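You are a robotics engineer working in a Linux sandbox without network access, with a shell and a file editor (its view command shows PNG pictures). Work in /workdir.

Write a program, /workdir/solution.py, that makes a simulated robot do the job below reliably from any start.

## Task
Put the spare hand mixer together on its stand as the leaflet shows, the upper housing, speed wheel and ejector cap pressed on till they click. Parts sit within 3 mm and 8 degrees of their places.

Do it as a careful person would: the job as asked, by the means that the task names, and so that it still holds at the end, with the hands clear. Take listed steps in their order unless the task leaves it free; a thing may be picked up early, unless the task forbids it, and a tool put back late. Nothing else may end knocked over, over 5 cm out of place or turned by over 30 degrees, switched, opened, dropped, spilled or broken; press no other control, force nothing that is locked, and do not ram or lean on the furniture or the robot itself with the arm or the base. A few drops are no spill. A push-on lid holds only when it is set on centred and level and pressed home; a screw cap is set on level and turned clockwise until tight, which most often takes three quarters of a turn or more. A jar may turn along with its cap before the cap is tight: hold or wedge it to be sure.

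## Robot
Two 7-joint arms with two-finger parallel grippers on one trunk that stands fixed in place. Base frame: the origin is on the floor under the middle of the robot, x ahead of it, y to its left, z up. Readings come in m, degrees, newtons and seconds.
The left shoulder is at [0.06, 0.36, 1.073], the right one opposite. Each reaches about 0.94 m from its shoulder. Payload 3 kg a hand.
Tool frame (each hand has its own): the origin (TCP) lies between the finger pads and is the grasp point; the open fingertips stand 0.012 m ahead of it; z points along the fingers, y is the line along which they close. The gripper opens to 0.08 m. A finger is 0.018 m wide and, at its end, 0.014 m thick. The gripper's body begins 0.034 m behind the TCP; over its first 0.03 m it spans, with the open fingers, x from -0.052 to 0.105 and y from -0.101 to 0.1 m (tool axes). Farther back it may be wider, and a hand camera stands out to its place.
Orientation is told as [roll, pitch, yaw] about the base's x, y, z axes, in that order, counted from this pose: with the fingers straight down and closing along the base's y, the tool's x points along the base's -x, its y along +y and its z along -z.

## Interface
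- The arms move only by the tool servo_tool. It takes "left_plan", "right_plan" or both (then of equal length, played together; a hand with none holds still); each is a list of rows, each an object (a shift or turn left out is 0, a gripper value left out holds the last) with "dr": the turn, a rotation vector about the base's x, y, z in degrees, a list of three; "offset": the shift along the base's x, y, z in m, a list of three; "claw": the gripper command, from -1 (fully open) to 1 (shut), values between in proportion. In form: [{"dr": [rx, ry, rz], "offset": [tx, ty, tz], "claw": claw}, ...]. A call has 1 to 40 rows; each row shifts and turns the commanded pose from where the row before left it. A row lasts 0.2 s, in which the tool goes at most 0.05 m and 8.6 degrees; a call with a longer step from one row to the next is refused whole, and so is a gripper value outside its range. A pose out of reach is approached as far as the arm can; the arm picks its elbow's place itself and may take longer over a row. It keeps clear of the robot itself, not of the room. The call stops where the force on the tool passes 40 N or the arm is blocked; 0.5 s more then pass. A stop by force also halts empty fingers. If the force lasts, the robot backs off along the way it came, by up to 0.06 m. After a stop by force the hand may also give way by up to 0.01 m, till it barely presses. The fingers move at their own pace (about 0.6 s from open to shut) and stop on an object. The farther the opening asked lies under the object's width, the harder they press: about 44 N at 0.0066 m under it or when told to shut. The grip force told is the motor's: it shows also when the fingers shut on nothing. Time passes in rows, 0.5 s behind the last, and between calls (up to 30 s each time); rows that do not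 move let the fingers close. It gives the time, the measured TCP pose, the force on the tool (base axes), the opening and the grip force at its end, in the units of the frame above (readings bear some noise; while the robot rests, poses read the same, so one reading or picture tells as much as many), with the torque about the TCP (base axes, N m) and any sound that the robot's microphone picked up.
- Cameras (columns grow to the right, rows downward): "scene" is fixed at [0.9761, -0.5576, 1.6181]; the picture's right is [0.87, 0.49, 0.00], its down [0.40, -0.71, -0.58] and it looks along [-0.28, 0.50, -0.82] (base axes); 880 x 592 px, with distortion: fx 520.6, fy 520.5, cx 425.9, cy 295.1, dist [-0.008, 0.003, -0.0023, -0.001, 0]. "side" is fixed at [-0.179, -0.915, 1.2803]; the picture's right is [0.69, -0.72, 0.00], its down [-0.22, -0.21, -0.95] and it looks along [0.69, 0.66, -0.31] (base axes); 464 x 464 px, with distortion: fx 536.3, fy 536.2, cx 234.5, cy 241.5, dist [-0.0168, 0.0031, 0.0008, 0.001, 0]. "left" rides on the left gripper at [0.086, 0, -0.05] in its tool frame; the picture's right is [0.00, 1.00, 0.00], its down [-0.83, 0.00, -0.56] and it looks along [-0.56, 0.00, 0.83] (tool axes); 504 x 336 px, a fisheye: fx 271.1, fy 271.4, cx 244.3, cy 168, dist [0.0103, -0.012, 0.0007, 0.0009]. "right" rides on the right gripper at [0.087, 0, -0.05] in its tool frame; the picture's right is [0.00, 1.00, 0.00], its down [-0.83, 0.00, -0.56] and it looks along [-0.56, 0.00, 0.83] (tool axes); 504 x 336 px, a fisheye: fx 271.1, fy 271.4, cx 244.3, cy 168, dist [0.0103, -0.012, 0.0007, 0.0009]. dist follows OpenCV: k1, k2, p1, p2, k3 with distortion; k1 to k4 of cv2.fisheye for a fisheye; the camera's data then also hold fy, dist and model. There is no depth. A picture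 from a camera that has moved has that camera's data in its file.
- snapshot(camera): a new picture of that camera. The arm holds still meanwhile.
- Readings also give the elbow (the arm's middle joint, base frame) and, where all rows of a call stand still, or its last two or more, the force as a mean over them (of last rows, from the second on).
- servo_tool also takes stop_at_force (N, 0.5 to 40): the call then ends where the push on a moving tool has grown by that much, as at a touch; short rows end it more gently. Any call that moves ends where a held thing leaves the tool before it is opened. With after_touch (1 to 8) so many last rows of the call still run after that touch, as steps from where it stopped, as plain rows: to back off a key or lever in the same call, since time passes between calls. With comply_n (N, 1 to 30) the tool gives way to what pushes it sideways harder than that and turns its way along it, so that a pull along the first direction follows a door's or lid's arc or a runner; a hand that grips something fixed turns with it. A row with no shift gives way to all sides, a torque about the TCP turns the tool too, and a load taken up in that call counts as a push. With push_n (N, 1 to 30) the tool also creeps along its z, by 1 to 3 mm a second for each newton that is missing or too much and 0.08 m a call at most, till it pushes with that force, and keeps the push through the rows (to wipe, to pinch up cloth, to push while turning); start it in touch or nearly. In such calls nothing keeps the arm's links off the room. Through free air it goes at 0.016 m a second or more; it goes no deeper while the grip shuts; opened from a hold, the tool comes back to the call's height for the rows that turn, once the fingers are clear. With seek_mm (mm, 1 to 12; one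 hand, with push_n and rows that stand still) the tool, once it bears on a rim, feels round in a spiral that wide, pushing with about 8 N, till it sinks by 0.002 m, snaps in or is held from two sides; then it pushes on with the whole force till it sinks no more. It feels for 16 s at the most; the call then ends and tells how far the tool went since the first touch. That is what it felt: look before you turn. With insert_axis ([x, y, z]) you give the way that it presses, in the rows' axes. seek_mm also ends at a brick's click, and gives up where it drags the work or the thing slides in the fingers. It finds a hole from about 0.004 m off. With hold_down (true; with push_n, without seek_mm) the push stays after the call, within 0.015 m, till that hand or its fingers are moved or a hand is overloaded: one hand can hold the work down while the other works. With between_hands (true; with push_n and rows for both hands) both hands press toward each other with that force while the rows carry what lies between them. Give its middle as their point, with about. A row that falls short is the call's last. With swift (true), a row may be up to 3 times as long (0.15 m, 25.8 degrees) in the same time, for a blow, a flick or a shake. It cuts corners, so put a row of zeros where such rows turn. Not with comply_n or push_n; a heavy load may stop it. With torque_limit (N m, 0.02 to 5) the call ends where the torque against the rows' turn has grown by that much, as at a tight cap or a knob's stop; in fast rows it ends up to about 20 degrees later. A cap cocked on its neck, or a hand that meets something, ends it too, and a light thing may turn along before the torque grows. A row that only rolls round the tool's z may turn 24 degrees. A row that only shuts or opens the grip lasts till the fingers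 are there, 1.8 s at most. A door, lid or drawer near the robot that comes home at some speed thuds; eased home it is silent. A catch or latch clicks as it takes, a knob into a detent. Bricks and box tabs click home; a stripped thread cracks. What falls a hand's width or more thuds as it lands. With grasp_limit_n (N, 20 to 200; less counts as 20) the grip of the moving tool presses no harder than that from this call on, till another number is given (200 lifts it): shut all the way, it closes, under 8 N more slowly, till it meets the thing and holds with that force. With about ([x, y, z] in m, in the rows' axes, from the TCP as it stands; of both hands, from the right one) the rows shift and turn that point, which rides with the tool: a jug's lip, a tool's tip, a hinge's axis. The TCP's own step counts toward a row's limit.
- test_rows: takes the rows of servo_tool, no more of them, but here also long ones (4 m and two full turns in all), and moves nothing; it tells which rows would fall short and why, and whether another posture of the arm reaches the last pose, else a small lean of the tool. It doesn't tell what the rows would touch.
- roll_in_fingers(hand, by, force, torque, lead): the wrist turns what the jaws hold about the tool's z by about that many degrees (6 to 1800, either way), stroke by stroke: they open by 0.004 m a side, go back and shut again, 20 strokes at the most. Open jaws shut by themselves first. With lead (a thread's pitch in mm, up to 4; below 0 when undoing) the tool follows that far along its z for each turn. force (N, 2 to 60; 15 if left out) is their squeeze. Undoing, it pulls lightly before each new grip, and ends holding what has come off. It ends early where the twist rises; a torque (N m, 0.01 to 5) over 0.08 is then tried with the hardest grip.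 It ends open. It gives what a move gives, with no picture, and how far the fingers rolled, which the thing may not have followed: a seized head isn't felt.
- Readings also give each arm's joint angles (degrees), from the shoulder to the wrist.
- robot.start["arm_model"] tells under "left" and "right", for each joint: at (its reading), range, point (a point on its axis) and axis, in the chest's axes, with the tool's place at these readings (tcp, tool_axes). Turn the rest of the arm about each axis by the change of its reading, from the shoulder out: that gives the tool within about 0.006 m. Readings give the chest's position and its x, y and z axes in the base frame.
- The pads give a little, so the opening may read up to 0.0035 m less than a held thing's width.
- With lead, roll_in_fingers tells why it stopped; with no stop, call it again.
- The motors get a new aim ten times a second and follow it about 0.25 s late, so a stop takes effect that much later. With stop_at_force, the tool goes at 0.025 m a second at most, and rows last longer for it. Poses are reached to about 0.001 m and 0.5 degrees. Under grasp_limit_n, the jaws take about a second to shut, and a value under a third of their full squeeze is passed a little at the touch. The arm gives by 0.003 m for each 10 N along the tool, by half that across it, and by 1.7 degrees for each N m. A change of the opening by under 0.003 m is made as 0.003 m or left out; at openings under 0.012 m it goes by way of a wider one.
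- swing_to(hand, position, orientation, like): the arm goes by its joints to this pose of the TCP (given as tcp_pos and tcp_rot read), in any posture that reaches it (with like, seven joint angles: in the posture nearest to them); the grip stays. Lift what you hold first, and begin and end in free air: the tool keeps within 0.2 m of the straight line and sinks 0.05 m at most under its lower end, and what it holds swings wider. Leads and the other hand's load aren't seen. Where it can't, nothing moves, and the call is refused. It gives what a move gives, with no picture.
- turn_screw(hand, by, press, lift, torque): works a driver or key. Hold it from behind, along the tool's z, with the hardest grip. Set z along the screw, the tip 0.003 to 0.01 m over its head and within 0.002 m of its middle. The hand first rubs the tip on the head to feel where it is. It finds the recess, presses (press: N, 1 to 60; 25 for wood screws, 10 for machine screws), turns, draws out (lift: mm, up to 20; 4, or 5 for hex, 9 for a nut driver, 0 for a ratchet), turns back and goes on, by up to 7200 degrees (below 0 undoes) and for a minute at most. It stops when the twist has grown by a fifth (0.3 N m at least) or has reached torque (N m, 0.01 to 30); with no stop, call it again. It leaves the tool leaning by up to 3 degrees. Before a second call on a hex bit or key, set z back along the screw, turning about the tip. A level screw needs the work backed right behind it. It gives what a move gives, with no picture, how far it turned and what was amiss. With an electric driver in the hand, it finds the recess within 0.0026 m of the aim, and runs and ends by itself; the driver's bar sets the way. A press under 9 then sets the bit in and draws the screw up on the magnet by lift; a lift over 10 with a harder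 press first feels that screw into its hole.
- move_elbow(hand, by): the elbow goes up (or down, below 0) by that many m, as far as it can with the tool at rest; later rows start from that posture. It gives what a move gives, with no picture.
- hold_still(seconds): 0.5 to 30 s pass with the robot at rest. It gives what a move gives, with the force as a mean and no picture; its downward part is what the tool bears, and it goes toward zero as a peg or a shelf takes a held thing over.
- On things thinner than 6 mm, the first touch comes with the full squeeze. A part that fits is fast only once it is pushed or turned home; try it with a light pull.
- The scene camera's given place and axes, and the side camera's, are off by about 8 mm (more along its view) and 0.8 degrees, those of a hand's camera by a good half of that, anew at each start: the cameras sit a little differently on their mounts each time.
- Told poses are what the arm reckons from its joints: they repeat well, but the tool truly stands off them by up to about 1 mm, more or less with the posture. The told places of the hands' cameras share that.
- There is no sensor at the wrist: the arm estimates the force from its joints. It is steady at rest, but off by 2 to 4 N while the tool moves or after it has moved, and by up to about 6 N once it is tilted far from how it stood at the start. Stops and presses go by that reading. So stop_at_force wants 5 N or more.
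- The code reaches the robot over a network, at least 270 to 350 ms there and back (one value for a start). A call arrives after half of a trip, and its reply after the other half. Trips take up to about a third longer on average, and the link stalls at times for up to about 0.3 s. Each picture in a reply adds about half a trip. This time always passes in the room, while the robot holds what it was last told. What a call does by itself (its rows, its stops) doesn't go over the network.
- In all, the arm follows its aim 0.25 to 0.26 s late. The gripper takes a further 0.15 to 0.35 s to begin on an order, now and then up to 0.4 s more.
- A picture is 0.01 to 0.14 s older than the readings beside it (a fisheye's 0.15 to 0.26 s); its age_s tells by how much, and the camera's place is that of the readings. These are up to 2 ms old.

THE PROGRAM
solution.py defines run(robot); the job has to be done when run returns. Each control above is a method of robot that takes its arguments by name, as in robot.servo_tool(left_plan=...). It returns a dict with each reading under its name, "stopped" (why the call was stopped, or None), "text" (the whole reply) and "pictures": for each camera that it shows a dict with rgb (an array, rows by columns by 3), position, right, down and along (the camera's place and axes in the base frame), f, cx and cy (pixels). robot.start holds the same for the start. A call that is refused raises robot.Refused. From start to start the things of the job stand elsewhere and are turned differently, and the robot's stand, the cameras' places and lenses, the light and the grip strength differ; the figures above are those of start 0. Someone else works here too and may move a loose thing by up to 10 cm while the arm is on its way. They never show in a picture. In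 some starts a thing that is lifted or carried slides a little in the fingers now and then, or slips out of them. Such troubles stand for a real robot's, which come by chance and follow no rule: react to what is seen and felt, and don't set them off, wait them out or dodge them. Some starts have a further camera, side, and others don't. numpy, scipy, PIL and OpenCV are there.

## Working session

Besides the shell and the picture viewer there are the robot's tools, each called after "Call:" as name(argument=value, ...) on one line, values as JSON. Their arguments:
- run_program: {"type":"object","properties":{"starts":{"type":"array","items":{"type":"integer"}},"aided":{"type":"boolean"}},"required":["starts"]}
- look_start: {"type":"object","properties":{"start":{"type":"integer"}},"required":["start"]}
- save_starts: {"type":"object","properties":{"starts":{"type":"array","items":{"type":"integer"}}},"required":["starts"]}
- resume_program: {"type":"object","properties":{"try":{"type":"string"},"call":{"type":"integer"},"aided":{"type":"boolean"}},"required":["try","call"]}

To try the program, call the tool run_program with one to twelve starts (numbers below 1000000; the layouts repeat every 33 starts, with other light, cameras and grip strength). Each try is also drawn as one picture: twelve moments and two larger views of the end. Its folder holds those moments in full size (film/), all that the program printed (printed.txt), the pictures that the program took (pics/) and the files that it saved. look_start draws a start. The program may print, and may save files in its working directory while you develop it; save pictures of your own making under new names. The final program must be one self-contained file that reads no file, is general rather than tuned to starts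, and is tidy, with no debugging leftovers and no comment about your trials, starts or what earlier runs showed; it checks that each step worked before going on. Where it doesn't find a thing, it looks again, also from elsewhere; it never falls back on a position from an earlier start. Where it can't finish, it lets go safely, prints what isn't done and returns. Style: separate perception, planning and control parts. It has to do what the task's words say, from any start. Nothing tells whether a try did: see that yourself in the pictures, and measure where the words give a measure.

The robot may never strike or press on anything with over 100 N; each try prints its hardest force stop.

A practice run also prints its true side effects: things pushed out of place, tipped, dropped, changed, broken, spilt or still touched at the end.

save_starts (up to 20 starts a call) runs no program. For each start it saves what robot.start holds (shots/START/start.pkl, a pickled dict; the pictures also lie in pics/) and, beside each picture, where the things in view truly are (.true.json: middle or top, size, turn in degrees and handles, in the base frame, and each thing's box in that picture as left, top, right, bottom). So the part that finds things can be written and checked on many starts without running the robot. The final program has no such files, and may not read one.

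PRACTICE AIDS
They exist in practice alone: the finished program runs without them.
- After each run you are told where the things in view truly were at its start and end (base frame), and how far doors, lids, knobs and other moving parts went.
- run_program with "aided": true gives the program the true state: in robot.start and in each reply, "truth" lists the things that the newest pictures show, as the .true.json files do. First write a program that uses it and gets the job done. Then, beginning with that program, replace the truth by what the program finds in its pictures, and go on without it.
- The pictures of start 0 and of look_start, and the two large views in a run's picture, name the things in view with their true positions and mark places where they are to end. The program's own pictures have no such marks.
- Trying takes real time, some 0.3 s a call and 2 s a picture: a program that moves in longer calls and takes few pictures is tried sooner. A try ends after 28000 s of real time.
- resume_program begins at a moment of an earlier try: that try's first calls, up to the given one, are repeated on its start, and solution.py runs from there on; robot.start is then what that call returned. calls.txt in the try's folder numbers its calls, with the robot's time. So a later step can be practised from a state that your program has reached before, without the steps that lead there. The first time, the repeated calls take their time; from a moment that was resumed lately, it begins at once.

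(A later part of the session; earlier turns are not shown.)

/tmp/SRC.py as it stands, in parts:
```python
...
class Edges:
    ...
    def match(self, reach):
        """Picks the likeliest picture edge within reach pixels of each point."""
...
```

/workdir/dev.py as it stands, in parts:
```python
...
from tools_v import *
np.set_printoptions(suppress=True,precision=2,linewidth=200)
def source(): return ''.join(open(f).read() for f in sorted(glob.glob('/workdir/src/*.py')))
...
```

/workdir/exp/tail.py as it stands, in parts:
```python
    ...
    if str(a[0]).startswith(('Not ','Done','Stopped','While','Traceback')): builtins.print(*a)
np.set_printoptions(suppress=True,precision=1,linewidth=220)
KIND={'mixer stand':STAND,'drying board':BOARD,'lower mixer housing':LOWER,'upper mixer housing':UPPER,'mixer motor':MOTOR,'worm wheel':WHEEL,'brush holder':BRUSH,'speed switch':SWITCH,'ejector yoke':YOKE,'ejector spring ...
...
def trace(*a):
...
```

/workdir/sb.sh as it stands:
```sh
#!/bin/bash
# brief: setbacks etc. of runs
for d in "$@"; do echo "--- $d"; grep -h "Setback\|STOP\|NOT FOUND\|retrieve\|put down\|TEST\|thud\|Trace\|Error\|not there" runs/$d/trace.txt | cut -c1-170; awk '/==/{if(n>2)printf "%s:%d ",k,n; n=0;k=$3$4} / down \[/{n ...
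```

Call:
run_program(starts=[337,339,344,346,340,348,349,350,351,200,201,352], aided=true)

```text
start 337: the program ran to its end; ended at 1510 s after 449 calls; force stops 0; side effects: none; picture: runs/026_start337/film.png
truly, at the start (base frame, m): lower mixer housing middle [0.658, 0.183, 0.757], turned -82.0 degrees; worm wheel middle [0.78, 0.223, 0.77], turned -99.0 degrees; brush holder middle [0.687, -0.356, 0.758], turned -67.0 degrees; spare beater middle [0.863, 0.255, 0.819], turned -99.0 degrees; worm wheel middle [0.77, 0.164, 0.77], turned -99.0 degrees; brush holder middle [0.604, -0.336, 0.758], turned -88.0 degrees; spare beater middle [0.85, 0.176, 0.819], turned -99.0 degrees; mixer motor middle [0.62, -0.019, 0.758], turned -110.0 degrees; speed switch middle [0.585, -0.389, 0.759], turned -86.0 degrees; ejector yoke middle [0.6, -0.145, 0.752], turned -102.0 degrees; ejector spring middle [0.789, 0.277, 0.756], turned -99.0 degrees; upper mixer housing middle [0.84, -0.422, 0.791], turned -89.0 degrees; speed wheel middle [0.668, -0.256, 0.747], turned -109.0 degrees; ejector cap middle [0.832, -0.295, 0.749], turned -113.0 degrees; mixer stand middle [0.764, -0.106, 0.763], turned -90.0 degrees; drying board middle [0.815, 0.192, 0.756], turned -99.0 degrees
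truly, at the end (base frame, m): lower mixer housing middle [0.765, -0.09, 0.777], turned -90.0 degrees; worm wheel middle [0.783, -0.041, 0.788], turned -114.0 degrees; brush holder middle [0.784, -0.125, 0.782], turned -90.0 degrees; spare beater middle [0.861, 0.256, 0.819], turned -99.0 degrees; worm wheel middle [0.748, -0.04, 0.788], turned -143.0 degrees; brush holder middle [0.745, -0.124, 0.782], turned -90.0 degrees; spare beater middle [0.85, 0.176, 0.819], turned -99.0 degrees; mixer motor middle [0.764, -0.088, 0.782], turned -91.0 degrees; speed switch middle [0.765, -0.165, 0.783], turned -90.0 degrees; ejector yoke middle [0.766, -0.041, 0.81], turned -91.0 degrees; ejector spring middle [0.767, -0.041, 0.815], turned -83.0 degrees; upper mixer housing middle [0.674, -0.453, 0.768], turned -102.0 degrees; speed wheel middle [0.668, -0.256, 0.747], turned -109.0 degrees; ejector cap middle [0.832, -0.295, 0.749], turned -113.0 degrees
Stopped: the upper housing could not be put in place.
Not done: upper housing, ejector cap, speed wheel, beater, beater.

start 339: the program ran to its end; ended at 938 s after 355 calls; force stops 0; side effects: none; picture: runs/026_start339/film.png
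truly, at the start (base frame, m): lower mixer housing middle [0.641, 0.209, 0.757], turned -90.0 degrees; worm wheel middle [0.779, 0.197, 0.77], turned -100.0 degrees; brush holder middle [0.678, -0.25, 0.758], turned -101.0 degrees; spare beater middle [0.863, 0.228, 0.819], turned -100.0 degrees; worm wheel middle [0.768, 0.138, 0.77], turned -100.0 degrees; brush holder middle [0.595, -0.341, 0.758], turned -78.0 degrees; spare beater middle [0.849, 0.149, 0.819], turned -100.0 degrees; mixer motor middle [0.62, -0.014, 0.758], turned -90.0 degrees; speed switch middle [0.647, -0.453, 0.759], turned -102.0 degrees; ejector yoke middle [0.656, -0.122, 0.752], turned -114.0 degrees; ejector spring middle [0.788, 0.251, 0.756], turned -100.0 degrees; upper mixer housing middle [0.849, -0.414, 0.791], turned -64.0 degrees; speed wheel middle [0.625, -0.22, 0.747], turned -79.0 degrees; ejector cap middle [0.671, -0.376, 0.749], turned -89.0 degrees; mixer stand middle [0.764, -0.106, 0.763], turned -90.0 degrees; drying board middle [0.814, 0.165, 0.756], turned -100.0 degrees
truly, at the end (base frame, m): lower mixer housing middle [0.765, -0.09, 0.777], turned -90.0 degrees; worm wheel middle [0.783, -0.04, 0.788], turned -111.0 degrees; brush holder middle [0.785, -0.124, 0.782], turned -90.0 degrees; spare beater middle [0.736, -0.208, 0.831], turned -180.0 degrees; worm wheel middle [0.748, -0.04, 0.788], turned -143.0 degrees; brush holder middle [0.745, -0.123, 0.782], turned -89.0 degrees; spare beater middle [0.794, -0.21, 0.831], turned -178.0 degrees; mixer motor middle [0.765, -0.087, 0.782], turned -90.0 degrees; speed switch middle [0.765, -0.164, 0.783], turned -90.0 degrees; ejector yoke middle [0.765, -0.04, 0.81], turned -90.0 degrees; upper mixer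 housing middle [0.765, -0.09, 0.84], turned -90.0 degrees; speed wheel middle [0.765, -0.07, 0.889], turned 10.0 degrees; ejector cap middle [0.765, -0.034, 0.891], turned 68.0 degrees
Done: the mixer is assembled.

start 344: the program ran to its end; ended at 865 s after 334 calls; force stops 0; side effects: none; picture: runs/026_start344/film.png
truly, at the start (base frame, m): lower mixer housing middle [0.658, 0.221, 0.757], turned -91.0 degrees; worm wheel middle [0.806, 0.204, 0.77], turned -80.0 degrees; brush holder middle [0.644, -0.263, 0.758], turned -110.0 degrees; spare beater middle [0.874, 0.261, 0.819], turned -80.0 degrees; worm wheel middle [0.817, 0.144, 0.77], turned -80.0 degrees; brush holder middle [0.64, -0.39, 0.758], turned -55.0 degrees; spare beater middle [0.889, 0.183, 0.819], turned -80.0 degrees; mixer motor middle [0.643, -0.005, 0.758], turned -99.0 degrees; speed switch middle [0.65, -0.441, 0.759], turned -106.0 degrees; ejector yoke middle [0.639, -0.198, 0.752], turned -100.0 degrees; ejector spring middle [0.797, 0.258, 0.756], turned -80.0 degrees; upper mixer housing middle [0.841, -0.389, 0.791], turned -99.0 degrees; speed wheel middle [0.748, -0.305, 0.747], turned -92.0 degrees; ejector cap middle [0.748, -0.442, 0.749], turned -119.0 degrees; mixer stand middle [0.764, -0.106, 0.763], turned -90.0 degrees
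truly, at the end (base frame, m): lower mixer housing middle [0.764, -0.089, 0.777], turned -90.0 degrees; worm wheel middle [0.782, -0.039, 0.788], turned -97.0 degrees; brush holder middle [0.745, -0.123, 0.782], turned -89.0 degrees; spare beater middle [0.792, -0.205, 0.831], turned -178.0 degrees; worm wheel middle [0.747, -0.039, 0.788], turned -74.0 degrees; brush holder middle [0.784, -0.123, 0.782], turned -90.0 degrees; spare beater middle [0.736, -0.206, 0.831], turned -180.0 degrees; mixer motor middle [0.765, -0.086, 0.782], turned -90.0 degrees; speed switch middle [0.764, -0.163, 0.783], turned -90.0 degrees; ejector yoke middle [0.764, -0.04, 0.81], turned 90.0 degrees; upper mixer housing middle [0.764, -0.089, 0.84], turned -90.0 degrees; speed wheel middle [0.764, -0.069, 0.889], turned -54.0 degrees; ejector cap middle [0.764, -0.033, 0.891], turned 53.0 degrees
Done: the mixer is assembled.

start 346: the program ran to its end; ended at 887 s after 336 calls; force stops 0; side effects: none; picture: runs/026_start346/film.png
truly, at the start (base frame, m): lower mixer housing middle [0.677, 0.183, 0.757], turned -99.0 degrees; worm wheel middle [0.802, 0.248, 0.77], turned -78.0 degrees; brush holder middle [0.72, -0.274, 0.758], turned -103.0 degrees; spare beater middle [0.868, 0.308, 0.819], turned -78.0 degrees; worm wheel middle [0.815, 0.189, 0.77], turned -78.0 degrees; brush holder middle [0.601, -0.331, 0.758], turned -78.0 degrees; spare beater middle [0.885, 0.23, 0.819], turned -78.0 degrees; mixer motor middle [0.624, -0.121, 0.758], turned -96.0 degrees; speed switch middle [0.657, -0.332, 0.759], turned -60.0 degrees; ejector yoke middle [0.594, -0.224, 0.752], turned -88.0 degrees; ejector spring middle [0.79, 0.301, 0.756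], turned -78.0 degrees; upper mixer housing middle [0.853, -0.35, 0.791], turned -110.0 degrees; speed wheel middle [0.594, -0.284, 0.747], turned -95.0 degrees; ejector cap middle [0.645, -0.404, 0.749], turned -112.0 degrees; mixer stand middle [0.764, -0.106, 0.763], turned -90.0 degrees; drying board middle [0.846, 0.232, 0.756], turned -78.0 degrees
truly, at the end (base frame, m): lower mixer housing middle [0.765, -0.089, 0.777], turned -90.0 degrees; worm wheel middle [0.747, -0.039, 0.788], turned -104.0 degrees; brush holder middle [0.784, -0.123, 0.782], turned -91.0 degrees; spare beater middle [0.793, -0.208, 0.831], turned -179.0 degrees; worm wheel middle [0.782, -0.039, 0.788], turned -107.0 degrees; brush holder middle [0.745, -0.123, 0.782], turned -89.0 degrees; spare beater middle [0.737, -0.206, 0.831], turned -179.0 degrees; mixer motor middle [0.764, -0.086, 0.782], turned -90.0 degrees; speed switch middle [0.765, -0.164, 0.783], turned -90.0 degrees; ejector yoke middle [0.765, -0.04, 0.81], turned -90.0 degrees; upper mixer housing middle [0.765, -0.089, 0.84], turned -90.0 degrees; speed wheel middle [0.765, -0.069, 0.889], turned -2.0 degrees; ejector cap middle [0.764, -0.033, 0.891], turned 49.0 degrees
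Done: the mixer is assembled.

start 340: the program ran to its end; ended at 915 s after 341 calls; force stops 0; side effects: none; picture: runs/026_start340/film.png
truly, at the start (base frame, m): lower mixer housing middle [0.681, 0.209, 0.757], turned -108.0 degrees; worm wheel middle [0.807, 0.241, 0.77], turned -89.0 degrees; brush holder middle [0.677, -0.193, 0.758], turned -127.0 degrees; spare beater middle [0.883, 0.287, 0.819], turned -89.0 degrees; worm wheel middle [0.809, 0.181, 0.77], turned -89.0 degrees; brush holder middle [0.612, -0.336, 0.758], turned -85.0 degrees; spare beater middle [0.885, 0.207, 0.819], turned -89.0 degrees; mixer motor middle [0.633, -0.097, 0.758], turned -95.0 degrees; speed switch middle [0.6, -0.386, 0.759], turned -59.0 degrees; ejector yoke middle [0.658, -0.255, 0.752], turned -102.0 degrees; ejector spring middle [0.806, 0.296, 0.756], turned -89.0 degrees; upper mixer housing middle [0.831, -0.424, 0.791], turned -69.0 degrees; speed wheel middle [0.597, -0.29, 0.747], turned -95.0 degrees; ejector cap middle [0.722, -0.416, 0.749], turned -102.0 degrees; mixer stand middle [0.764, -0.106, 0.763], turned -90.0 degrees
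truly, at the end (base frame, m): lower mixer housing middle [0.765, -0.089, 0.777], turned -90.0 degrees; worm wheel middle [0.747, -0.039, 0.788], turned -106.0 degrees; brush holder middle [0.745, -0.122, 0.782], turned -91.0 degrees; spare beater middle [0.793, -0.21, 0.831], turned -177.0 degrees; worm wheel middle [0.782, -0.039, 0.788], turned -103.0 degrees; brush holder middle [0.785, -0.123, 0.782], turned -91.0 degrees; spare beater middle [0.737, -0.208, 0.831], turned 178.0 degrees; mixer motor middle [0.765, -0.086, 0.782], turned -90.0 degrees; speed switch middle [0.765, -0.163, 0.783], turned -90.0 degrees; ejector yoke middle [0.765, -0.039, 0.81], turned 90.0 degrees; upper mixer housing middle [0.765, -0.089, 0.84], turned -90.0 degrees; speed wheel middle [0.765, -0.069, 0.889], turned -5.0 degrees; ejector cap middle [0.765, -0.033, 0.891], turned 60.0 degrees
Done: the mixer is assembled.

start 348: the program ran to its end; ended at 899 s after 350 calls; force stops 0; side effects: none; picture: runs/026_start348/film.png
truly, at the start (base frame, m): lower mixer housing middle [0.634, 0.193, 0.757], turned -104.0 degrees; worm wheel middle [0.796, 0.233, 0.77], turned -78.0 degrees; brush holder middle [0.647, -0.296, 0.758], turned -96.0 degrees; spare beater middle [0.862, 0.293, 0.819], turned -78.0 degrees; worm wheel middle [0.809, 0.174, 0.77], turned -78.0 degrees; brush holder middle [0.6, -0.26, 0.758], turned -109.0 degrees; spare beater middle [0.879, 0.215, 0.819], turned -78.0 degrees; mixer motor middle [0.629, -0.002, 0.758], turned -98.0 degrees; speed switch middle [0.738, -0.504, 0.759], turned -76.0 degrees; ejector yoke middle [0.629, -0.172, 0.752], turned -129.0 degrees; ejector spring middle [0.785, 0.287, 0.756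], turned -78.0 degrees; upper mixer housing middle [0.817, -0.38, 0.791], turned -83.0 degrees; speed wheel middle [0.731, -0.268, 0.747], turned -93.0 degrees; ejector cap middle [0.721, -0.393, 0.749], turned -92.0 degrees; mixer stand middle [0.764, -0.106, 0.763], turned -90.0 degrees; drying board middle [0.841, 0.217, 0.756], turned -78.0 degrees
truly, at the end (base frame, m): lower mixer housing middle [0.764, -0.09, 0.777], turned -90.0 degrees; worm wheel middle [0.782, -0.039, 0.788], turned -111.0 degrees; brush holder middle [0.784, -0.123, 0.782], turned -89.0 degrees; spare beater middle [0.733, -0.208, 0.831], turned 180.0 degrees; worm wheel middle [0.747, -0.039, 0.788], turned -75.0 degrees; brush holder middle [0.745, -0.123, 0.782], turned -90.0 degrees; spare beater middle [0.795, -0.21, 0.831], turned -175.0 degrees; mixer motor middle [0.765, -0.087, 0.782], turned -90.0 degrees; speed switch middle [0.764, -0.164, 0.783], turned -90.0 degrees; ejector yoke middle [0.765, -0.04, 0.81], turned -90.0 degrees; ejector spring middle [0.766, -0.04, 0.815], turned -85.0 degrees; upper mixer housing middle [0.764, -0.09, 0.84], turned -89.0 degrees; speed wheel middle [0.764, -0.07, 0.889], turned -64.0 degrees; ejector cap middle [0.764, -0.034, 0.891], turned 64.0 degrees
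Done: the mixer is assembled.

start 349: the program ran to its end; ended at 1152 s after 415 calls; force stops 0; side effects: none; picture: runs/026_start349/film.png
truly, at the start (base frame, m): lower mixer housing middle [0.665, 0.171, 0.757], turned -79.0 degrees; worm wheel middle [0.812, 0.23, 0.77], turned -77.0 degrees; brush holder middle [0.616, -0.314, 0.758], turned -60.0 degrees; spare beater middle [0.876, 0.292, 0.819], turned -77.0 degrees; worm wheel middle [0.826, 0.172, 0.77], turned -77.0 degrees; brush holder middle [0.631, -0.262, 0.758], turned -118.0 degrees; spare beater middle [0.895, 0.214, 0.819], turned -77.0 degrees; mixer motor middle [0.619, -0.031, 0.758], turned -89.0 degrees; speed switch middle [0.663, -0.332, 0.759], turned -96.0 degrees; ejector yoke middle [0.607, -0.146, 0.752], turned -94.0 degrees; ejector spring middle [0.799, 0.284, 0.756], turned -77.0 degrees; upper mixer housing middle [0.831, -0.386, 0.791], turned -94.0 degrees; speed wheel middle [0.692, -0.285, 0.747], turned -62.0 degrees; ejector cap middle [0.646, -0.4, 0.749], turned -95.0 degrees; mixer stand middle [0.764, -0.106, 0.763], turned -90.0 degrees
truly, at the end (base frame, m): lower mixer housing middle [0.765, -0.089, 0.777], turned -90.0 degrees; worm wheel middle [0.747, -0.039, 0.788], turned -74.0 degrees; brush holder middle [0.785, -0.122, 0.782], turned -90.0 degrees; spare beater middle [0.734, -0.207, 0.831], turned 180.0 degrees; worm wheel middle [0.782, -0.039, 0.788], turned -70.0 degrees; brush holder middle [0.746, -0.123, 0.782], turned -90.0 degrees; spare beater middle [0.792, -0.211, 0.831], turned 90.0 degrees; mixer motor middle [0.765, -0.086, 0.782], turned -90.0 degrees; speed switch middle [0.765, -0.163, 0.783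], turned -90.0 degrees; ejector yoke middle [0.764, -0.038, 0.81], turned 90.0 degrees; upper mixer housing middle [0.765, -0.089, 0.84], turned -90.0 degrees; speed wheel middle [0.765, -0.069, 0.889], turned 13.0 degrees; ejector cap middle [0.764, -0.033, 0.891], turned 59.0 degrees
Done: the mixer is assembled.

start 350: the program ran to its end; ended at 1049 s after 415 calls; force stops 0; side effects: none; picture: runs/026_start350/film.png
truly, at the start (base frame, m): lower mixer housing middle [0.622, 0.193, 0.757], turned -83.0 degrees; worm wheel middle [0.809, 0.238, 0.77], turned -91.0 degrees; brush holder middle [0.688, -0.275, 0.758], turned -108.0 degrees; spare beater middle [0.887, 0.281, 0.819], turned -91.0 degrees; worm wheel middle [0.807, 0.178, 0.77], turned -91.0 degrees; brush holder middle [0.616, -0.359, 0.758], turned -68.0 degrees; spare beater middle [0.885, 0.201, 0.819], turned -91.0 degrees; mixer motor middle [0.603, -0.097, 0.758], turned -81.0 degrees; speed switch middle [0.691, -0.476, 0.759], turned -88.0 degrees; ejector yoke middle [0.643, -0.196, 0.752], turned -105.0 degrees; ejector spring middle [0.81, 0.293, 0.756], turned -91.0 degrees; upper mixer housing middle [0.834, -0.356, 0.791], turned -119.0 degrees; speed wheel middle [0.664, -0.33, 0.747], turned -121.0 degrees; ejector cap middle [0.602, -0.323, 0.749], turned -126.0 degrees; mixer stand middle [0.764, -0.106, 0.763], turned -90.0 degrees
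truly, at the end (base frame, m): lower mixer housing middle [0.765, -0.089, 0.777], turned -90.0 degrees; worm wheel middle [0.782, -0.039, 0.788], turned -92.0 degrees; brush holder middle [0.785, -0.122, 0.782], turned -90.0 degrees; spare beater middle [0.792, -0.208, 0.831], turned -180.0 degrees; worm wheel middle [0.747, -0.039, 0.788], turned -93.0 degrees; brush holder middle [0.745, -0.123, 0.782], turned -90.0 degrees; spare beater middle [0.736, -0.206, 0.831], turned 180.0 degrees; mixer motor middle [0.765, -0.086, 0.782], turned -90.0 degrees; speed switch middle [0.765, -0.163, 0.783], turned -90.0 degrees; ejector yoke middle [0.765, -0.038, 0.81], turned -90.0 degrees; upper mixer housing middle [0.765, -0.089, 0.84], turned -90.0 degrees; speed wheel middle [0.765, -0.069, 0.889], turned -88.0 degrees; ejector cap middle [0.765, -0.033, 0.891], turned 40.0 degrees
Done: the mixer is assembled.

start 351: the program ran to its end; ended at 1183 s after 435 calls; force stops 0; side effects: none; picture: runs/026_start351/film.png
truly, at the start (base frame, m): lower mixer housing middle [0.628, 0.155, 0.757], turned -101.0 degrees; worm wheel middle [0.814, 0.216, 0.77], turned -83.0 degrees; brush holder middle [0.68, -0.301, 0.758], turned -110.0 degrees; spare beater middle [0.885, 0.27, 0.819], turned -83.0 degrees; worm wheel middle [0.821, 0.157, 0.77], turned -83.0 degrees; brush holder middle [0.625, -0.293, 0.758], turned -85.0 degrees; spare beater middle [0.895, 0.191, 0.819], turned -83.0 degrees; mixer motor middle [0.61, -0.026, 0.758], turned -71.0 degrees; speed switch middle [0.701, -0.354, 0.759], turned -91.0 degrees; ejector yoke middle [0.65, -0.137, 0.752], turned -68.0 degrees; ejector spring middle [0.807, 0.271, 0.756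], turned -83.0 degrees; upper mixer housing middle [0.826, -0.413, 0.791], turned -110.0 degrees; speed wheel middle [0.677, -0.198, 0.747], turned -92.0 degrees; ejector cap middle [0.655, -0.385, 0.749], turned -113.0 degrees; mixer stand middle [0.764, -0.106, 0.763], turned -90.0 degrees; drying board middle [0.857, 0.196, 0.756], turned -83.0 degrees
truly, at the end (base frame, m): lower mixer housing middle [0.765, -0.089, 0.777], turned -90.0 degrees; worm wheel middle [0.747, -0.039, 0.788], turned -102.0 degrees; brush holder middle [0.745, -0.123, 0.782], turned -90.0 degrees; spare beater middle [0.793, -0.206, 0.831], turned -176.0 degrees; worm wheel middle [0.782, -0.039, 0.788], turned -91.0 degrees; brush holder middle [0.785, -0.123, 0.782], turned -90.0 degrees; spare beater middle [0.734, -0.21, 0.831], turned -4.0 degrees; mixer motor middle [0.765, -0.086, 0.782], turned -90.0 degrees; speed switch middle [0.765, -0.163, 0.783], turned -90.0 degrees; ejector yoke middle [0.763, -0.04, 0.81], turned -90.0 degrees; upper mixer housing middle [0.765, -0.089, 0.84], turned -90.0 degrees; speed wheel middle [0.765, -0.069, 0.889], turned -16.0 degrees; ejector cap middle [0.764, -0.033, 0.891], turned 62.0 degrees
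Done: the mixer is assembled.

start 200: the program ran to its end; ended at 604 s after 202 calls; force stops 0; side effects: none; picture: runs/026_start200/film.png
truly, at the start (base frame, m): lower mixer housing middle [0.674, 0.229, 0.757], turned -78.0 degrees; worm wheel middle [0.8, 0.24, 0.77], turned -82.0 degrees; brush holder middle [0.602, -0.298, 0.758], turned -77.0 degrees; spare beater middle [0.87, 0.296, 0.819], turned -82.0 degrees; worm wheel middle [0.808, 0.181, 0.77], turned -82.0 degrees; brush holder middle [0.723, -0.364, 0.758], turned -95.0 degrees; spare beater middle [0.881, 0.216, 0.819], turned -82.0 degrees; mixer motor middle [0.659, -0.005, 0.758], turned -99.0 degrees; speed switch middle [0.631, -0.476, 0.759], turned -75.0 degrees; ejector yoke middle [0.657, -0.288, 0.752], turned -111.0 degrees; ejector spring middle [0.792, 0.294, 0.756], turned -82.0 degrees; upper mixer housing middle [0.838, -0.422, 0.791], turned -90.0 degrees; speed wheel middle [0.776, -0.29, 0.747], turned -118.0 degrees; ejector cap middle [0.706, -0.438, 0.749], turned -92.0 degrees; mixer stand middle [0.764, -0.106, 0.763], turned -90.0 degrees
truly, at the end (base frame, m): lower mixer housing middle [0.674, 0.229, 0.757], turned -78.0 degrees; worm wheel middle [0.8, 0.24, 0.77], turned -82.0 degrees; brush holder middle [0.602, -0.298, 0.758], turned -77.0 degrees; spare beater middle [0.793, -0.206, 0.831], turned -1.0 degrees; worm wheel middle [0.808, 0.181, 0.77], turned -82.0 degrees; brush holder middle [0.723, -0.364, 0.758], turned -95.0 degrees; spare beater middle [0.738, -0.21, 0.831], turned 92.0 degrees; mixer motor middle [0.659, -0.005, 0.758], turned -99.0 degrees; speed switch middle [0.631, -0.476, 0.759], turned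 -75.0 degrees; ejector yoke middle [0.657, -0.288, 0.752], turned -111.0 degrees; ejector spring middle [0.792, 0.294, 0.756], turned -82.0 degrees; upper mixer housing middle [0.833, -0.464, 0.791], turned -83.0 degrees; speed wheel middle [0.776, -0.29, 0.747], turned -118.0 degrees; ejector cap middle [0.706, -0.438, 0.749], turned -92.0 degrees
Done: the mixer is assembled.

start 201: the program ran to its end; ended at 2496 s after 505 calls; force stops 0; side effects: none; picture: runs/026_start201/film.png
truly, at the start (base frame, m): lower mixer housing middle [0.617, 0.131, 0.757], turned -96.0 degrees; worm wheel middle [0.775, 0.224, 0.77], turned -79.0 degrees; brush holder middle [0.69, -0.262, 0.758], turned -72.0 degrees; spare beater middle [0.842, 0.283, 0.819], turned -79.0 degrees; worm wheel middle [0.787, 0.165, 0.77], turned -79.0 degrees; brush holder middle [0.657, -0.278, 0.758], turned -58.0 degrees; spare beater middle [0.858, 0.204, 0.819], turned -79.0 degrees; mixer motor middle [0.63, -0.129, 0.758], turned -72.0 degrees; speed switch middle [0.599, -0.354, 0.759], turned -55.0 degrees; ejector yoke middle [0.603, -0.229, 0.752], turned -106.0 degrees; ejector spring middle [0.765, 0.278, 0.756], turned -79.0 degrees; upper mixer housing middle [0.865, -0.358, 0.791], turned -92.0 degrees; speed wheel middle [0.709, -0.343, 0.747], turned -75.0 degrees; ejector cap middle [0.774, -0.42, 0.749], turned -62.0 degrees; drying board middle [0.819, 0.207, 0.756], turned -79.0 degrees; mixer stand middle [0.764, -0.106, 0.763], turned -90.0 degrees
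truly, at the end (base frame, m): lower mixer housing middle [0.617, 0.131, 0.757], turned -96.0 degrees; worm wheel middle [0.775, 0.224, 0.77], turned -73.0 degrees; brush holder middle [0.69, -0.262, 0.758], turned -72.0 degrees; spare beater middle [0.651, 0.33, 0.753], turned 127.0 degrees; worm wheel middle [0.787, 0.165, 0.77], turned -79.0 degrees; brush holder middle [0.657, -0.278, 0.758], turned -58.0 degrees; spare beater middle [0.636, 0.343, 0.754], turned 150.0 degrees; mixer motor middle [0.63, -0.129, 0.758], turned -72.0 degrees; speed switch middle [0.599, -0.354, 0.759], turned -55.0 degrees; ejector yoke middle [0.603, -0.229, 0.752], turned -106.0 degrees; ejector spring middle [0.764, 0.277, 0.756], turned -79.0 degrees; upper mixer housing middle [0.865, -0.358, 0.791], turned -92.0 degrees; speed wheel middle [0.709, -0.343, 0.747], turned -75.0 degrees; ejector cap middle [0.774, -0.42, 0.749], turned -62.0 degrees
Stopped: the beater could not be put in place.
Not done: beater, beater.

start 352: the program ran to its end; ended at 2042 s after 515 calls; force stops 0; side effects: none; picture: runs/026_start352/film.png
truly, at the start (base frame, m): lower mixer housing middle [0.622, 0.17, 0.757], turned -81.0 degrees; worm wheel middle [0.759, 0.19, 0.77], turned -89.0 degrees; brush holder middle [0.644, -0.285, 0.758], turned -121.0 degrees; spare beater middle [0.835, 0.237, 0.819], turned -89.0 degrees; worm wheel middle [0.76, 0.13, 0.77], turned -89.0 degrees; brush holder middle [0.608, -0.284, 0.758], turned -71.0 degrees; spare beater middle [0.837, 0.157, 0.819], turned -89.0 degrees; mixer motor middle [0.634, -0.036, 0.758], turned -111.0 degrees; speed switch middle [0.653, -0.481, 0.759], turned -107.0 degrees; ejector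 yoke middle [0.617, -0.237, 0.752], turned -58.0 degrees; ejector spring middle [0.758, 0.245, 0.756], turned -89.0 degrees; upper mixer housing middle [0.828, -0.399, 0.791], turned -79.0 degrees; speed wheel middle [0.74, -0.337, 0.747], turned -86.0 degrees; ejector cap middle [0.746, -0.268, 0.749], turned -53.0 degrees; drying board middle [0.8, 0.166, 0.756], turned -89.0 degrees; mixer stand middle [0.764, -0.106, 0.763], turned -90.0 degrees
truly, at the end (base frame, m): lower mixer housing middle [0.765, -0.089, 0.777], turned -90.0 degrees; worm wheel middle [0.747, -0.04, 0.788], turned -104.0 degrees; brush holder middle [0.644, -0.285, 0.758], turned -121.0 degrees; spare beater middle [0.835, 0.237, 0.819], turned -89.0 degrees; worm wheel middle [0.782, -0.04, 0.788], turned -118.0 degrees; brush holder middle [0.608, -0.284, 0.758], turned -71.0 degrees; spare beater middle [0.837, 0.157, 0.819], turned -89.0 degrees; mixer motor middle [0.634, -0.036, 0.758], turned -111.0 degrees; speed switch middle [0.653, -0.481, 0.759], turned -107.0 degrees; ejector yoke middle [0.765, -0.04, 0.81], turned 90.0 degrees; ejector spring middle [0.648, 0.35, 0.748], turned -101.0 degrees; upper mixer housing middle [0.828, -0.399, 0.791], turned -79.0 degrees; speed wheel middle [0.74, -0.337, 0.747], turned -86.0 degrees; ejector cap middle [0.746, -0.268, 0.749], turned -53.0 degrees
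Stopped: the ejector spring could not be put in place.
Not done: ejector spring.
```

```bash
cd /workdir; ./sb.sh 026_start{339,344,346,340,348,349,350,351} | cut -c1-150; sed -n '/== upper/,$p' runs/026_start337/trace.txt | grep -v "at part\|^ \[\|confirm\|parent" | head -50 | cut -c1-190
```

```text
--- 026_start339
    [19] STOP stopped in row 6 (right hand): the held thing left the tool; the commanded pose is now the measured one
Setback: the lower housing has slipped out.
[34] retrieve [635.  209.3 779. ] [(np.float64(0.6), 0), (np.float64(0.57), 1), (np.float64(0.57), 1), (np.float64(0.57), 1), (np.float64(0.57), 1)] 0
wormwheel:4 speedwheel:3 
--- 026_start344
ejectorcap:3 speedwheel:4 beater649.50:3 
--- 026_start346
[197] not there [0.0] err[-20.8 -65.8  -0.2] yaw0 lean0/0
Setback: the ejector cap is not where it was.
[203] retrieve [ 645.2 -403.8  748.8] [(np.float64(0.0), 51), (np.float64(0.0), 41), (np.float64(0.0), 80), (np.float64(0.0), 12), (np.float64(0.0), 9
[215] retrieve [ 665.  -339.8  749. ] [(np.float64(0.81), 5), (np.float64(0.81), 5), (np.float64(0.81), 4), (np.float64(0.8), 5), (np.float64(0.79), 5

--- 026_start340
[14] not there [0.11, 0.1] err[45.4 64.3 -0.2] yaw-1 lean0/0
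Setback: the lower housing is not where it was.
[21] retrieve [681.4 208.3 756.8] [(np.float64(0.67), 0), (np.float64(0.67), 0), (np.float64(0.67), 0), (np.float64(0.67), 1), (np.float64(0.67), 1)] 
wormwheel:3 speedwheel:3 
--- 026_start348
[13] not there [0.37, 0.3] err[-0.3 -1.4 -0.2] yaw0 lean0/0
Setback: the lower housing is not where it was.
[21] retrieve [633.7 191.6 756.8] [(np.float64(0.66), 1), (np.float64(0.66), 0), (np.float64(0.66), 0), (np.float64(0.66), 0), (np.float64(0.66), 0)] 
wormwheel:3 ejectorcap:3 beater678.40:3 
--- 026_start349
    [250] STOP stopped in row 27 (left hand): the held thing left the tool; the commanded pose is now the measured one
    [250] heard: thud
Setback: the beater has slipped out.
[263] retrieve [782.  207.1 761. ] [(np.float64(0.58), 80), (np.float64(0.58), 80), (np.float64(0.58), 80), (np.float64(0.57), 80), (np.float64(0.56),
Setback: the beater meets something over its place.
[296] put down 26.32 0.00 [620.4 165.1 747.8] 82.00 [-0.  -0.1 -1. ]
[322] retrieve [623.   60.5 764. ] [(np.float64(0.67), 81), (np.float64(0.65), 81), (np.float64(0.63), 81), (np.float64(0.63), 81), (np.float64(0.63),
beater790.50:5 
--- 026_start350
[33] not there [0.0, 0.02] err[-37.2 -76.2  -0. ] yaw-10 lean0/0
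Setback: the motor is not where it was.
[39] retrieve [603.8 -97.2 758. ] [(np.float64(0.66), 1), (np.float64(0.66), 1), (np.float64(0.66), 1), (np.float64(0.66), 0), (np.float64(0.66), 0)] 
Setback: the speed wheel does not go home.
[305] put down 7.31 0.00 [ 670. -405.  740.] 0.00 [-0.  0. -1.]
[317] retrieve [ 669.7 -404.7  746.9] [(np.float64(0.84), 2), (np.float64(0.84), 2), (np.float64(0.84), 2), (np.float64(0.84), 2), (np.float64(0.84), 
Setback: the fingers shut to 31.7 mm on the beater, not 45.0 mm.
[381] retrieve [889.5 195.9 818.8] [(np.float64(0.6), 3), (np.float64(0.6), 2), (np.float64(0.58), 2), (np.float64(0.58), 2), (np.float64(0.57), 2)] 0
ejectorcap:3 speedwheel:14 
--- 026_start351
    [296] STOP stopped in row 17 (left hand): the held thing left the tool; the commanded pose is now the measured one
    [296] heard: thud
Setback: the beater has slipped out.
[310] retrieve [636.1 -72.4 794. ] [(np.float64(0.21), 77), (np.float64(0.21), 85), (np.float64(0.19), 83), (np.float64(0.19), 79), (np.float64(0.16),
[317] retrieve [798.1 125.6 758. ] [(np.float64(0.58), 82), (np.float64(0.58), 82), (np.float64(0.58), 82), (np.float64(0.58), 82), (np.float64(0.57),
[324] put down 31.16 0.00 [693.8 195.4 742.8] 82.00 [ 0.  0. -1.]
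    [325] STOP stopped in row 12 (left hand): the held thing left the tool; the commanded pose is now the measured one
Setback: the beater has slipped out.
[338] retrieve [790.2 153.9 758. ] [(np.float64(0.56), 84), (np.float64(0.56), 84), (np.float64(0.56), 84), (np.float64(0.56), 84), (np.float64(0.54),
[345] put down 31.16 0.00 [695.1 194.1 742.8] 82.00 [ 0.  0. -1.]
[357] retrieve [645.2 144.9 752.7] [(np.float64(0.55), 82), (np.float64(0.55), 82), (np.float64(0.55), 82), (np.float64(0.55), 82), (np.float64(0.55),
wormwheel:3 speedwheel:4 
[175] == upper housing 420.70
[178] plan right 1.84 (26, 0.128, 'seat', 15.0) [ 0.  -0.1 -1. ] [[ 0.1 -0.  -1. ]
[180] not there [0.1, 0.1] err[48.7 56.2  0.4] yaw-1 lean0/0
Setback: the upper housing is not where it was.
[180] == upper housing 448.10
[187] retrieve [ 840.7 -422.8  791.4] [(np.float64(0.79), 0), (np.float64(0.79), 0), (np.float64(0.79), 0), (np.float64(0.79), 0), (np.float64(0.79), 0)] 0.79 err[ 0.7 -0.5  0.4] yaw0 lean0/
[189] plan right 0.00 (26, 0.0, 'seat', 15.0) [ 0.  0. -1.] [[ 0.  0. -1.]
[191] pre [0.79] err[ 0.4 -0.2  0.5] yaw0 lean0/0 [-0.3  0.3  0.1  0.  -0.  -0. ]
[195] gripped 25.70 26 [ 0.3 -0.   1.  -0.   0.2  0. ]
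[196]   taken 0.72 [-0.9 -0.2 -0.3 -0.1  0.2 -0.3] err[-0.8  0.8 -0.8] yaw0 lean0/0
    [198] STOP stopped in row 5 (right hand): the held thing left the tool; the commanded pose is now the measured one
Setback: the upper housing has slipped out.
[199] == upper housing 526.90
[205] traces [ 792.4 -478.7] [[ 673.4 -468.7  785. ]
[212] retrieve [ 673.4 -468.7  785. ] [(np.float64(0.56), 112), (np.float64(0.56), 112), (np.float64(0.56), 112), (np.float64(0.56), 112), (np.float64(0.56), 112)] 0.56 err[-0.1 -0.2 -0.1] y
[214] plan right 68.39 (25.5, 1.44, 'move', 15.0) [ 0.4 -0.1 -0.9] [[ -0.   -1.   -0. ]
[216] pre [0.73] err[-1.2  0.6 -0.3] yaw-0 lean113/113 [-1.2  0.9  0.1  0.  -0.4  0.2]
[219] gripped 24.70 25.50 [-0.5 -0.   0.  -0.  -0.1  0. ]
[220]   taken 0.53 [-1.4  0.7 -1.2 -0.5 -2.2  0. ] err[ 0.3 -0.2 -3.1] yaw0 lean110/113
[221] == upper housing 615.80
[221] put down 42.84 0.00 [ 721.2 -455.1  781.3] 85.83 [ 0. -0. -1.]
[223]   in hand 0.75 [ 0.1 -0.1 -0.   0.2 -0.2  0.1] err[-0.9  0.3 -2.2] yaw-0 lean86/88
[224]   touched -5.36
[234] traces [ 670.3 -455.5] [[ 698.  -430.5  788. ]]
[241] retrieve [ 698.  -430.5  788. ] [(np.float64(0.56), 113), (np.float64(0.56), 113), (np.float64(0.56), 113), (np.float64(0.56), 113), (np.float64(0.56), 113)] 0.56 err[ 0.1 -0.8  0. ] y
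[243] plan right 68.05 (25.5, 1.44, 'move', 15.0) [ 0.4 -0.1 -0.9] [[ -0.   -1.   -0. ]
[245] pre [0.7] err[-1.   0.1 -0.3] yaw-0 lean113/113 [-1.3  0.9  0.1 -0.1 -0.5 -0. ]
[248] gripped 24.70 25.50 [ 0.4 -0.  -0.4  0.  -0.1 -0. ]
[249]   taken 0.52 [-0.7  0.6 -1.1 -0.2 -3.   0.6] err[ 0.1 -0.1 -2.1] yaw0 lean110/113
[250] == upper housing 720.10
[250] put down 43.13 0.00 [ 721.2 -454.6  781.2] 85.11 [ 0.  0. -1.]
[252]   in hand 0.08 [ 0.   0.1  0.2  0.  -0.3  0.1] err[ 1.3 -2.3 17.7] yaw0 lean85/90
[255]   touched 4.77
[265] traces [ 670.5 -455.7] [[ 698.  -430.7  788. ]]
[272] retrieve [ 698.  -430.7  788. ] [(np.float64(0.56), 113), (np.float64(0.56), 113), (np.float64(0.56), 113), (np.float64(0.56), 113), (np.float64(0.56), 113)] 0.49 err[-0.2 -0.7  0.3] y
[274] plan right 68.03 (25.5, 1.44, 'move', 15.0) [ 0.4 -0.1 -0.9] [[ -0.   -1.   -0. ]
[276] pre [0.72] err[-1.3  0.  -0.1] yaw-0 lean113/113 [-1.3  0.8 -0.1 -0.1 -0.4  0.1]
[279] gripped 24.70 25.50 [-0.4  0.  -0.4 -0.   0.2  0. ]
[280]   taken 0.49 [-0.7  0.8 -1.  -0.2 -2.3  0.1] err[ 0.2 -0.1 -1.7] yaw-0 lean111/113
[281] == upper housing 821.30
[281] put down 43.10 0.00 [ 721.2 -455.   781.1] 85.55 [ 0.  0. -1.]
[283]   in hand 0.75 [-0.1 -0.2 -0.3  0.1 -0.3 -0. ] err[-0.5  0.3 -2.3] yaw-0 lean86/88
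[284]   touched -5.12
[294] traces [ 669.9 -455. ] [[ 698. -427.  788.]]
[301] retrieve [ 698. -427.  788.] [(np.float64(0.56), 113), (np.float64(0.56), 113), (np.float64(0.56), 113), (np.float64(0.56), 113), (np.float64(0.56), 113)] 0.43 err[ 0.6 -1.2  0. ] yaw-
[303] plan right 68.29 (25.5, 1.44, 'move', 15.0) [ 0.4 -0.1 -0.9] [[ -0.   -1.   -0. ]
[305] pre [0.74] err[-0.4 -0.6 -0.4] yaw-0 lean113/113 [-1.1  0.6 -0.  -0.  -0.5  0. ]
[310] gripped 24.70 25.50 [-0.1  0.   0.1  0.   0.  -0. ]
[311]   taken 0.48 [-0.9  0.6 -1.2 -0.1 -3.   0.6] err[ 0.7 -0.6 -2.5] yaw1 lean110/113
[312] == upper housing 925.10
```

```bash
cd /workdir; sed -i "s/np.set_printoptions(suppress=True,precision=1,linewidth=220)/np.set_printoptions(suppress=True,precision=1,linewidth=220,legacy='1.25')/" exp/tail.py; sed -i "s/np.set_printoptions(suppress=True,precision=2,linewidth=200)/np.set_printoptions(suppress=True,precision=2,linewidth=200,legacy='1.25')/" dev.py; sed -i 's/np.float64(\([-0-9.e]*\))/\1/g' runs/026*/trace.txt; cat > tr.sh <<'E'
#!/bin/bash
# tr.sh RUN FROM TO : trace lines between two call numbers
awk -v a=$2 -v b=$3 'match($0,/\[[0-9]+\]/){m=substr($0,RSTART+1,RLENGTH-2)+0; if(RSTART<6)n=m} n>=a&&n<=b' runs/$1/trace.txt | grep -v "at part\|^ \[\|  confirm\|parent" | sed 's/\[(.*)\] //; s/; the commanded.*//; s/  */ /g' | cut -c1-${4:-150}
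E
chmod +x tr.sh; ./tr.sh 026_start349 264 300; echo; ./tr.sh 026_start350 246 305; ./tr.sh 026_start350 366 386
```

```text
[266] plan left 6.00 (33, 6.0, 'pass', 15.0) [-0. -0.2 -1. ] [[ 0.7 0.7 -0.3]
[269] pre [0.48] err[-0.2 1.7 1. ] yaw-1 lean80/81 [-0.4 0.8 0. 0.8 0.4 0.2]
[273] gripped 31.70 33 [ 0.9 0. 0. 0. 0.2 -0. ]
[274] taken 0.46 [ 0.1 0.1 -0. -0.8 -0. 0.1] err[-0.4 1.8 0.9] yaw-1 lean80/81
[278] in hand 0.51 [ 0. -0.3 -0.3 0.3 -1.8 -0.5] err[-0. 2. 0.5] yaw0 lean2/3
[278] taker 1.97 [ 0.2 1. -0.1] [ 0.5 -0.8 -0.3]
[281] taker sees [0.61] [-2. -1.7 -2.8 0.7 0.5 -0.6] err[-1.3 0.4 -2.3] yaw-0 lean3/3
[284] gripped 4.60 6 [ 0.9 -0. -0.2 0. -0.3 -0. ]
[291] in hand 0.27 [ 0.5 -0.1 -0. -0.2 -0.2 0.3] err[ 0.4 -0.1 12.2] yaw0 lean0/6
Setback: the beater meets something over its place.
[296] == beater 790.50
[296] put down 26.32 0.00 [620.4 165.1 747.8] 82.00 [-0. -0.1 -1. ]
[299] in hand 0.25 [-0.1 0.3 0.1 0.2 0.1 -0.2] err[ -0.1 -11.7 2. ] yaw2 lean82/89

[249] gripped 19.80 21 [-0.6 0. 0.2 0. 0.1 0. ]
[250] taken 0.73 [-0.4 -0. 0.2 0. 0.1 -0. ] err[ 2.2 0.5 -0.1] yaw0 lean0/0
[253] in hand 0.88 [ 0.2 0. -0.3 0. 0.2 -0. ] err[0.3 1. 0.1] yaw0 lean0/0
[259] down [0. 0.] 6.87 [-0.1 0.4 6.9 0.4 -0.1 0.1] [-1.5, -1.0, 1.4]
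[264] down [-0.5 -1. ] 6.36 [-0.5 -0.8 6.4 0.2 0.4 0.2] [-1.1, -1.0, -0.2]
[267] down [ 1. -1.5] 7.77 [ 0.8 -1.1 7.8 -0.1 -0.2 -0.3] [-1.7, -1.5, -0.2]
[270] down [-2. -0.5] 5.97 [-1.6 -0.5 6. -0.3 0.3 0.2] [1.0, -0.5, -2.9]
[273] down [-2. 1.] 5.83 [-1.3 0.3 5.9 0.1 0.1 -0.2] [-0.3, -3.1, -0.1]
[277] down [-3. 0.] 7.06 [-2.2 -0. 7.1 -0.2 -0. 0.2] [-1.0, -0.9, 1.4]
[280] down [-0.5 1.5] 7.75 [-0.4 1.3 7.8 0.3 0.2 -0.3] [1.0, 0.0, 1.5]
[283] down [-1.5 -2. ] 6.41 [-1. -1.2 6.5 0. -0. -0. ] [-0.4, 0.3, 0.0]
[286] down [-2.5 -2. ] 6.99 [-1.6 -1.9 7. 0. -0. -0. ] [-1.0, -1.4, 0.3]
[290] down [1. 1.] 8.51 [ 1.5 1.5 8.6 0. -0. -0. ] [-1.4, -0.7, 0.2]
[293] down [1.5 0. ] 8.47 [ 1.9 -0.2 8.5 0. -0. 0.1] [-0.2, 1.7, 0.7]
[296] down [ 0. -2.5] 7.67 [-0. -2. 7.7 0. -0. 0.1] [0.3, -1.7, 0.5]
[299] down [-1.5 2. ] 8.27 [-1.1 1.9 8.3 -0.2 0.2 -0. ] [-1.9, -1.6, 0.9]
[303] down [-3.5 -1. ] 7.28 [-2.8 -0.5 7.3 -0.1 -0.2 -0. ] [-1.9, -1.0, 1.6]
Setback: the speed wheel does not go home.
[305] == speed wheel 720.50
[305] put down 7.31 0.00 [ 670. -405. 740.] 0.00 [-0. 0. -1.]
[369] == beater 896.40
[369] plan left 0.00 (45, 0.0, 'pass', 15.0) [ 0.5 -0.5 -0.7] [[ 0.8 0. -0.6]
[372] pre [0.51] err[ 4.5 -5.1 -0.2] yaw43 lean1/2 [-4.4 -5.4 0. -0.5 0.5 -1.3]
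Setback: the fingers shut to 31.7 mm on the beater, not 45.0 mm.
[377] == beater 924.20
[381] retrieve [889.5 195.9 818.8] 0.60 err[-0.4 0.7 0.6] yaw-0 lean3/2
[381] plan left 0.13 (45, 0.128, 'pass', 15.0) [ 0.6 0. -0.8] [[ 0.7 0. -0.7]
[383] pre [0.65] err[-1.1 0.8 0.6] yaw-0 lean2/2 [-0.5 -0.8 -0. -0.7 -0.2 -0. ]
[386] gripped 43.90 45 [-0.1 -0. 0.1 -0. 0.1 -0. ]
```

```bash
cd /workdir; ./tr.sh 026_start201 20 215 140 | grep -v "gripped\|=="
```

```text
[20] put down 29.43 0.00 [584.2 309.9 747.8] 82.00 [-0.5 -0.3 -0.8]
 TEST DROP beater call 1 row 11 of 38
 [21] STOP (test) the held thing left the tool
Setback: the beater has slipped out.
[29] traces [775.9 305.8] [[635.9 126.8 833. ]
[35] retrieve [635.9 126.8 833. ] 0.29 err[-44.1 -29.7 64.4] yaw-18 lean48/70
[41] retrieve [761.9 186.8 797. ] 0.55 err[ 0.6 -1.3 0.2] yaw0 lean69/70
[44] plan left 0.13 (45, 0.128, 'pass', 15.0) [ 0.7 0.1 -0.7] [[ 0.7 0. -0.7]
[47] pre [0.57] err[ 1. 0.3 -0.2] yaw0 lean0/2 [ 1.1 0.8 0. 0.3 -0.3 0.7]
Setback: the beater cannot be passed on as it is held.
[51] put down 29.61 0.00 [609.9 284.2 747.8] 82.00 [-0.3 -0.6 -0.8]
[53] in hand 0.55 [-0.7 0. 2.1 0.1 -0.8 0.4] err[0.2 0.3 0.9] yaw-0 lean83/84
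[54] touched -0.83
[63] retrieve [646.5 346.6 759.4] 0.51 err[1.1 0.7 0.7] yaw-0 lean82/78
[66] plan left 0.00 (45, 0.0, 'pass', 15.0) [-0.3 -0.5 -0.8] [[ 0.8 0. -0.6]
[69] pre [0.39] err[-1.9 -0.4 0.9] yaw3 lean82/78 [-2.9 -1. 0. 0.4 0.3 0. ]
[73] taken 0.30 [ 0.1 -0.3 0.6 -0.2 -1.1 0.3] err[-1.3 -0.3 2.3] yaw4 lean83/78
 [74] STOP stopped in row 5 (left hand): the held thing left the tool
Setback: the beater has slipped out.
[81] traces [641.7 341.6] [[650. 342.6 758. ]
[87] retrieve [650. 342.6 758. ] 0.49 err[ 1.8 -0.7 -0.3] yaw1 lean82/82
[90] plan left 6.00 (33, 6.0, 'pass', 15.0) [ 0. -0. -1.] [[ 0.7 0.7 -0.3]
[93] pre [0.58] err[ 1.3 -0.1 0.8] yaw-0 lean68/70 [ 0.5 1. -0. -0.5 0.5 -0.1]
[97] taken 0.52 [-0.4 -0.1 -0.5 0.7 1.3 0.3] err[ 0.6 -1.1 -0.5] yaw41 lean67/70
Setback: the beater cannot be passed on as it is held.
[98] put down 41.53 0.00 [676.3 312.6 742.8] 82.00 [-0.1 0.2 -1. ]
[100] in hand 0.46 [ 0.2 0.1 0.5 0.1 -0.7 0. ] err[ 0.2 -0.7 -0.8] yaw14 lean83/84
[101] touched -1.17
[110] retrieve [695.9 244.9 753.6] 0.49 err[ 0.2 -1.3 -0.3] yaw17 lean82/82
[113] plan left 6.27 (33, 6.0, 'pass', 15.0) [-0.1 -0.2 -1. ] [[ 0.7 0.7 -0.3]
[116] pre [0.38] err[ 3.2 -1.6 0.2] yaw1 lean82/82 [ 1. -0.7 0. 0. -1. -0.5]
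[121] taken 0.29 [ 0.2 0.2 0.8 -1. -0.7 -0.2] err[ 1.9 -0.9 1.5] yaw3 lean82/82
Setback: the beater cannot be passed on as it is held.
[122] put down 37.75 0.00 [639.2 412.5 742.8] 82.00 [ 0.1 0.2 -1. ]
[125] in hand 0.31 [-0.5 0.1 -0.7 0.1 0.5 0.1] err[-2.4 -0.2 1. ] yaw3 lean81/82
[126] touched 1.70
[135] retrieve [620.6 343.4 753.5] 0.44 err[-1.6 -1.6 -0.4] yaw2 lean82/82
[141] traces [620.6 343.4] [[605. 287.4 764. ]
[147] retrieve [605. 287.4 764. ] 0.37 err[-0.3 -2.2 -0.3] yaw1 lean82/82
[153] retrieve [572. 164.4 764. ] 0.26 err[-103. -96.2 8.1] yaw7 lean80/82
[159] traces [673.8 335. ] [[575. 165. 764.]
[165] retrieve [590. 156. 848.] 0.40 err[-0.1 -2.6 3. ] yaw15 lean85/82
[171] traces [673.8 45. ] [[ 584. -134. 830.]
[178] retrieve [ 584. -134. 830.] 0.26 err[-101. -453.6 56.9] yaw-24 lean144/82
[186] retrieve [860. 208. 770.] 0.22 err[160.1 -38.3 30.8] yaw5 lean91/82
[192] retrieve [785. 91. 749.] 0.26 err[ 66.7 -92. 8.2] yaw6 lean88/82
[199] traces [931.2 335. ] [[746.2 240. 812. ]
[205] retrieve [746.2 240. 812. ] 0.28 err[ 51. -22. 16.3] yaw10 lean91/82
[209] retrieve [938.2 156. 824. ] 0.23 err[ 203.9 -120.4 7.6] yaw5 lean91/82
[213] retrieve [896.2 153. 752. ] 0.22 err[188.2 -57.4 6.4] yaw7 lean88/82
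```

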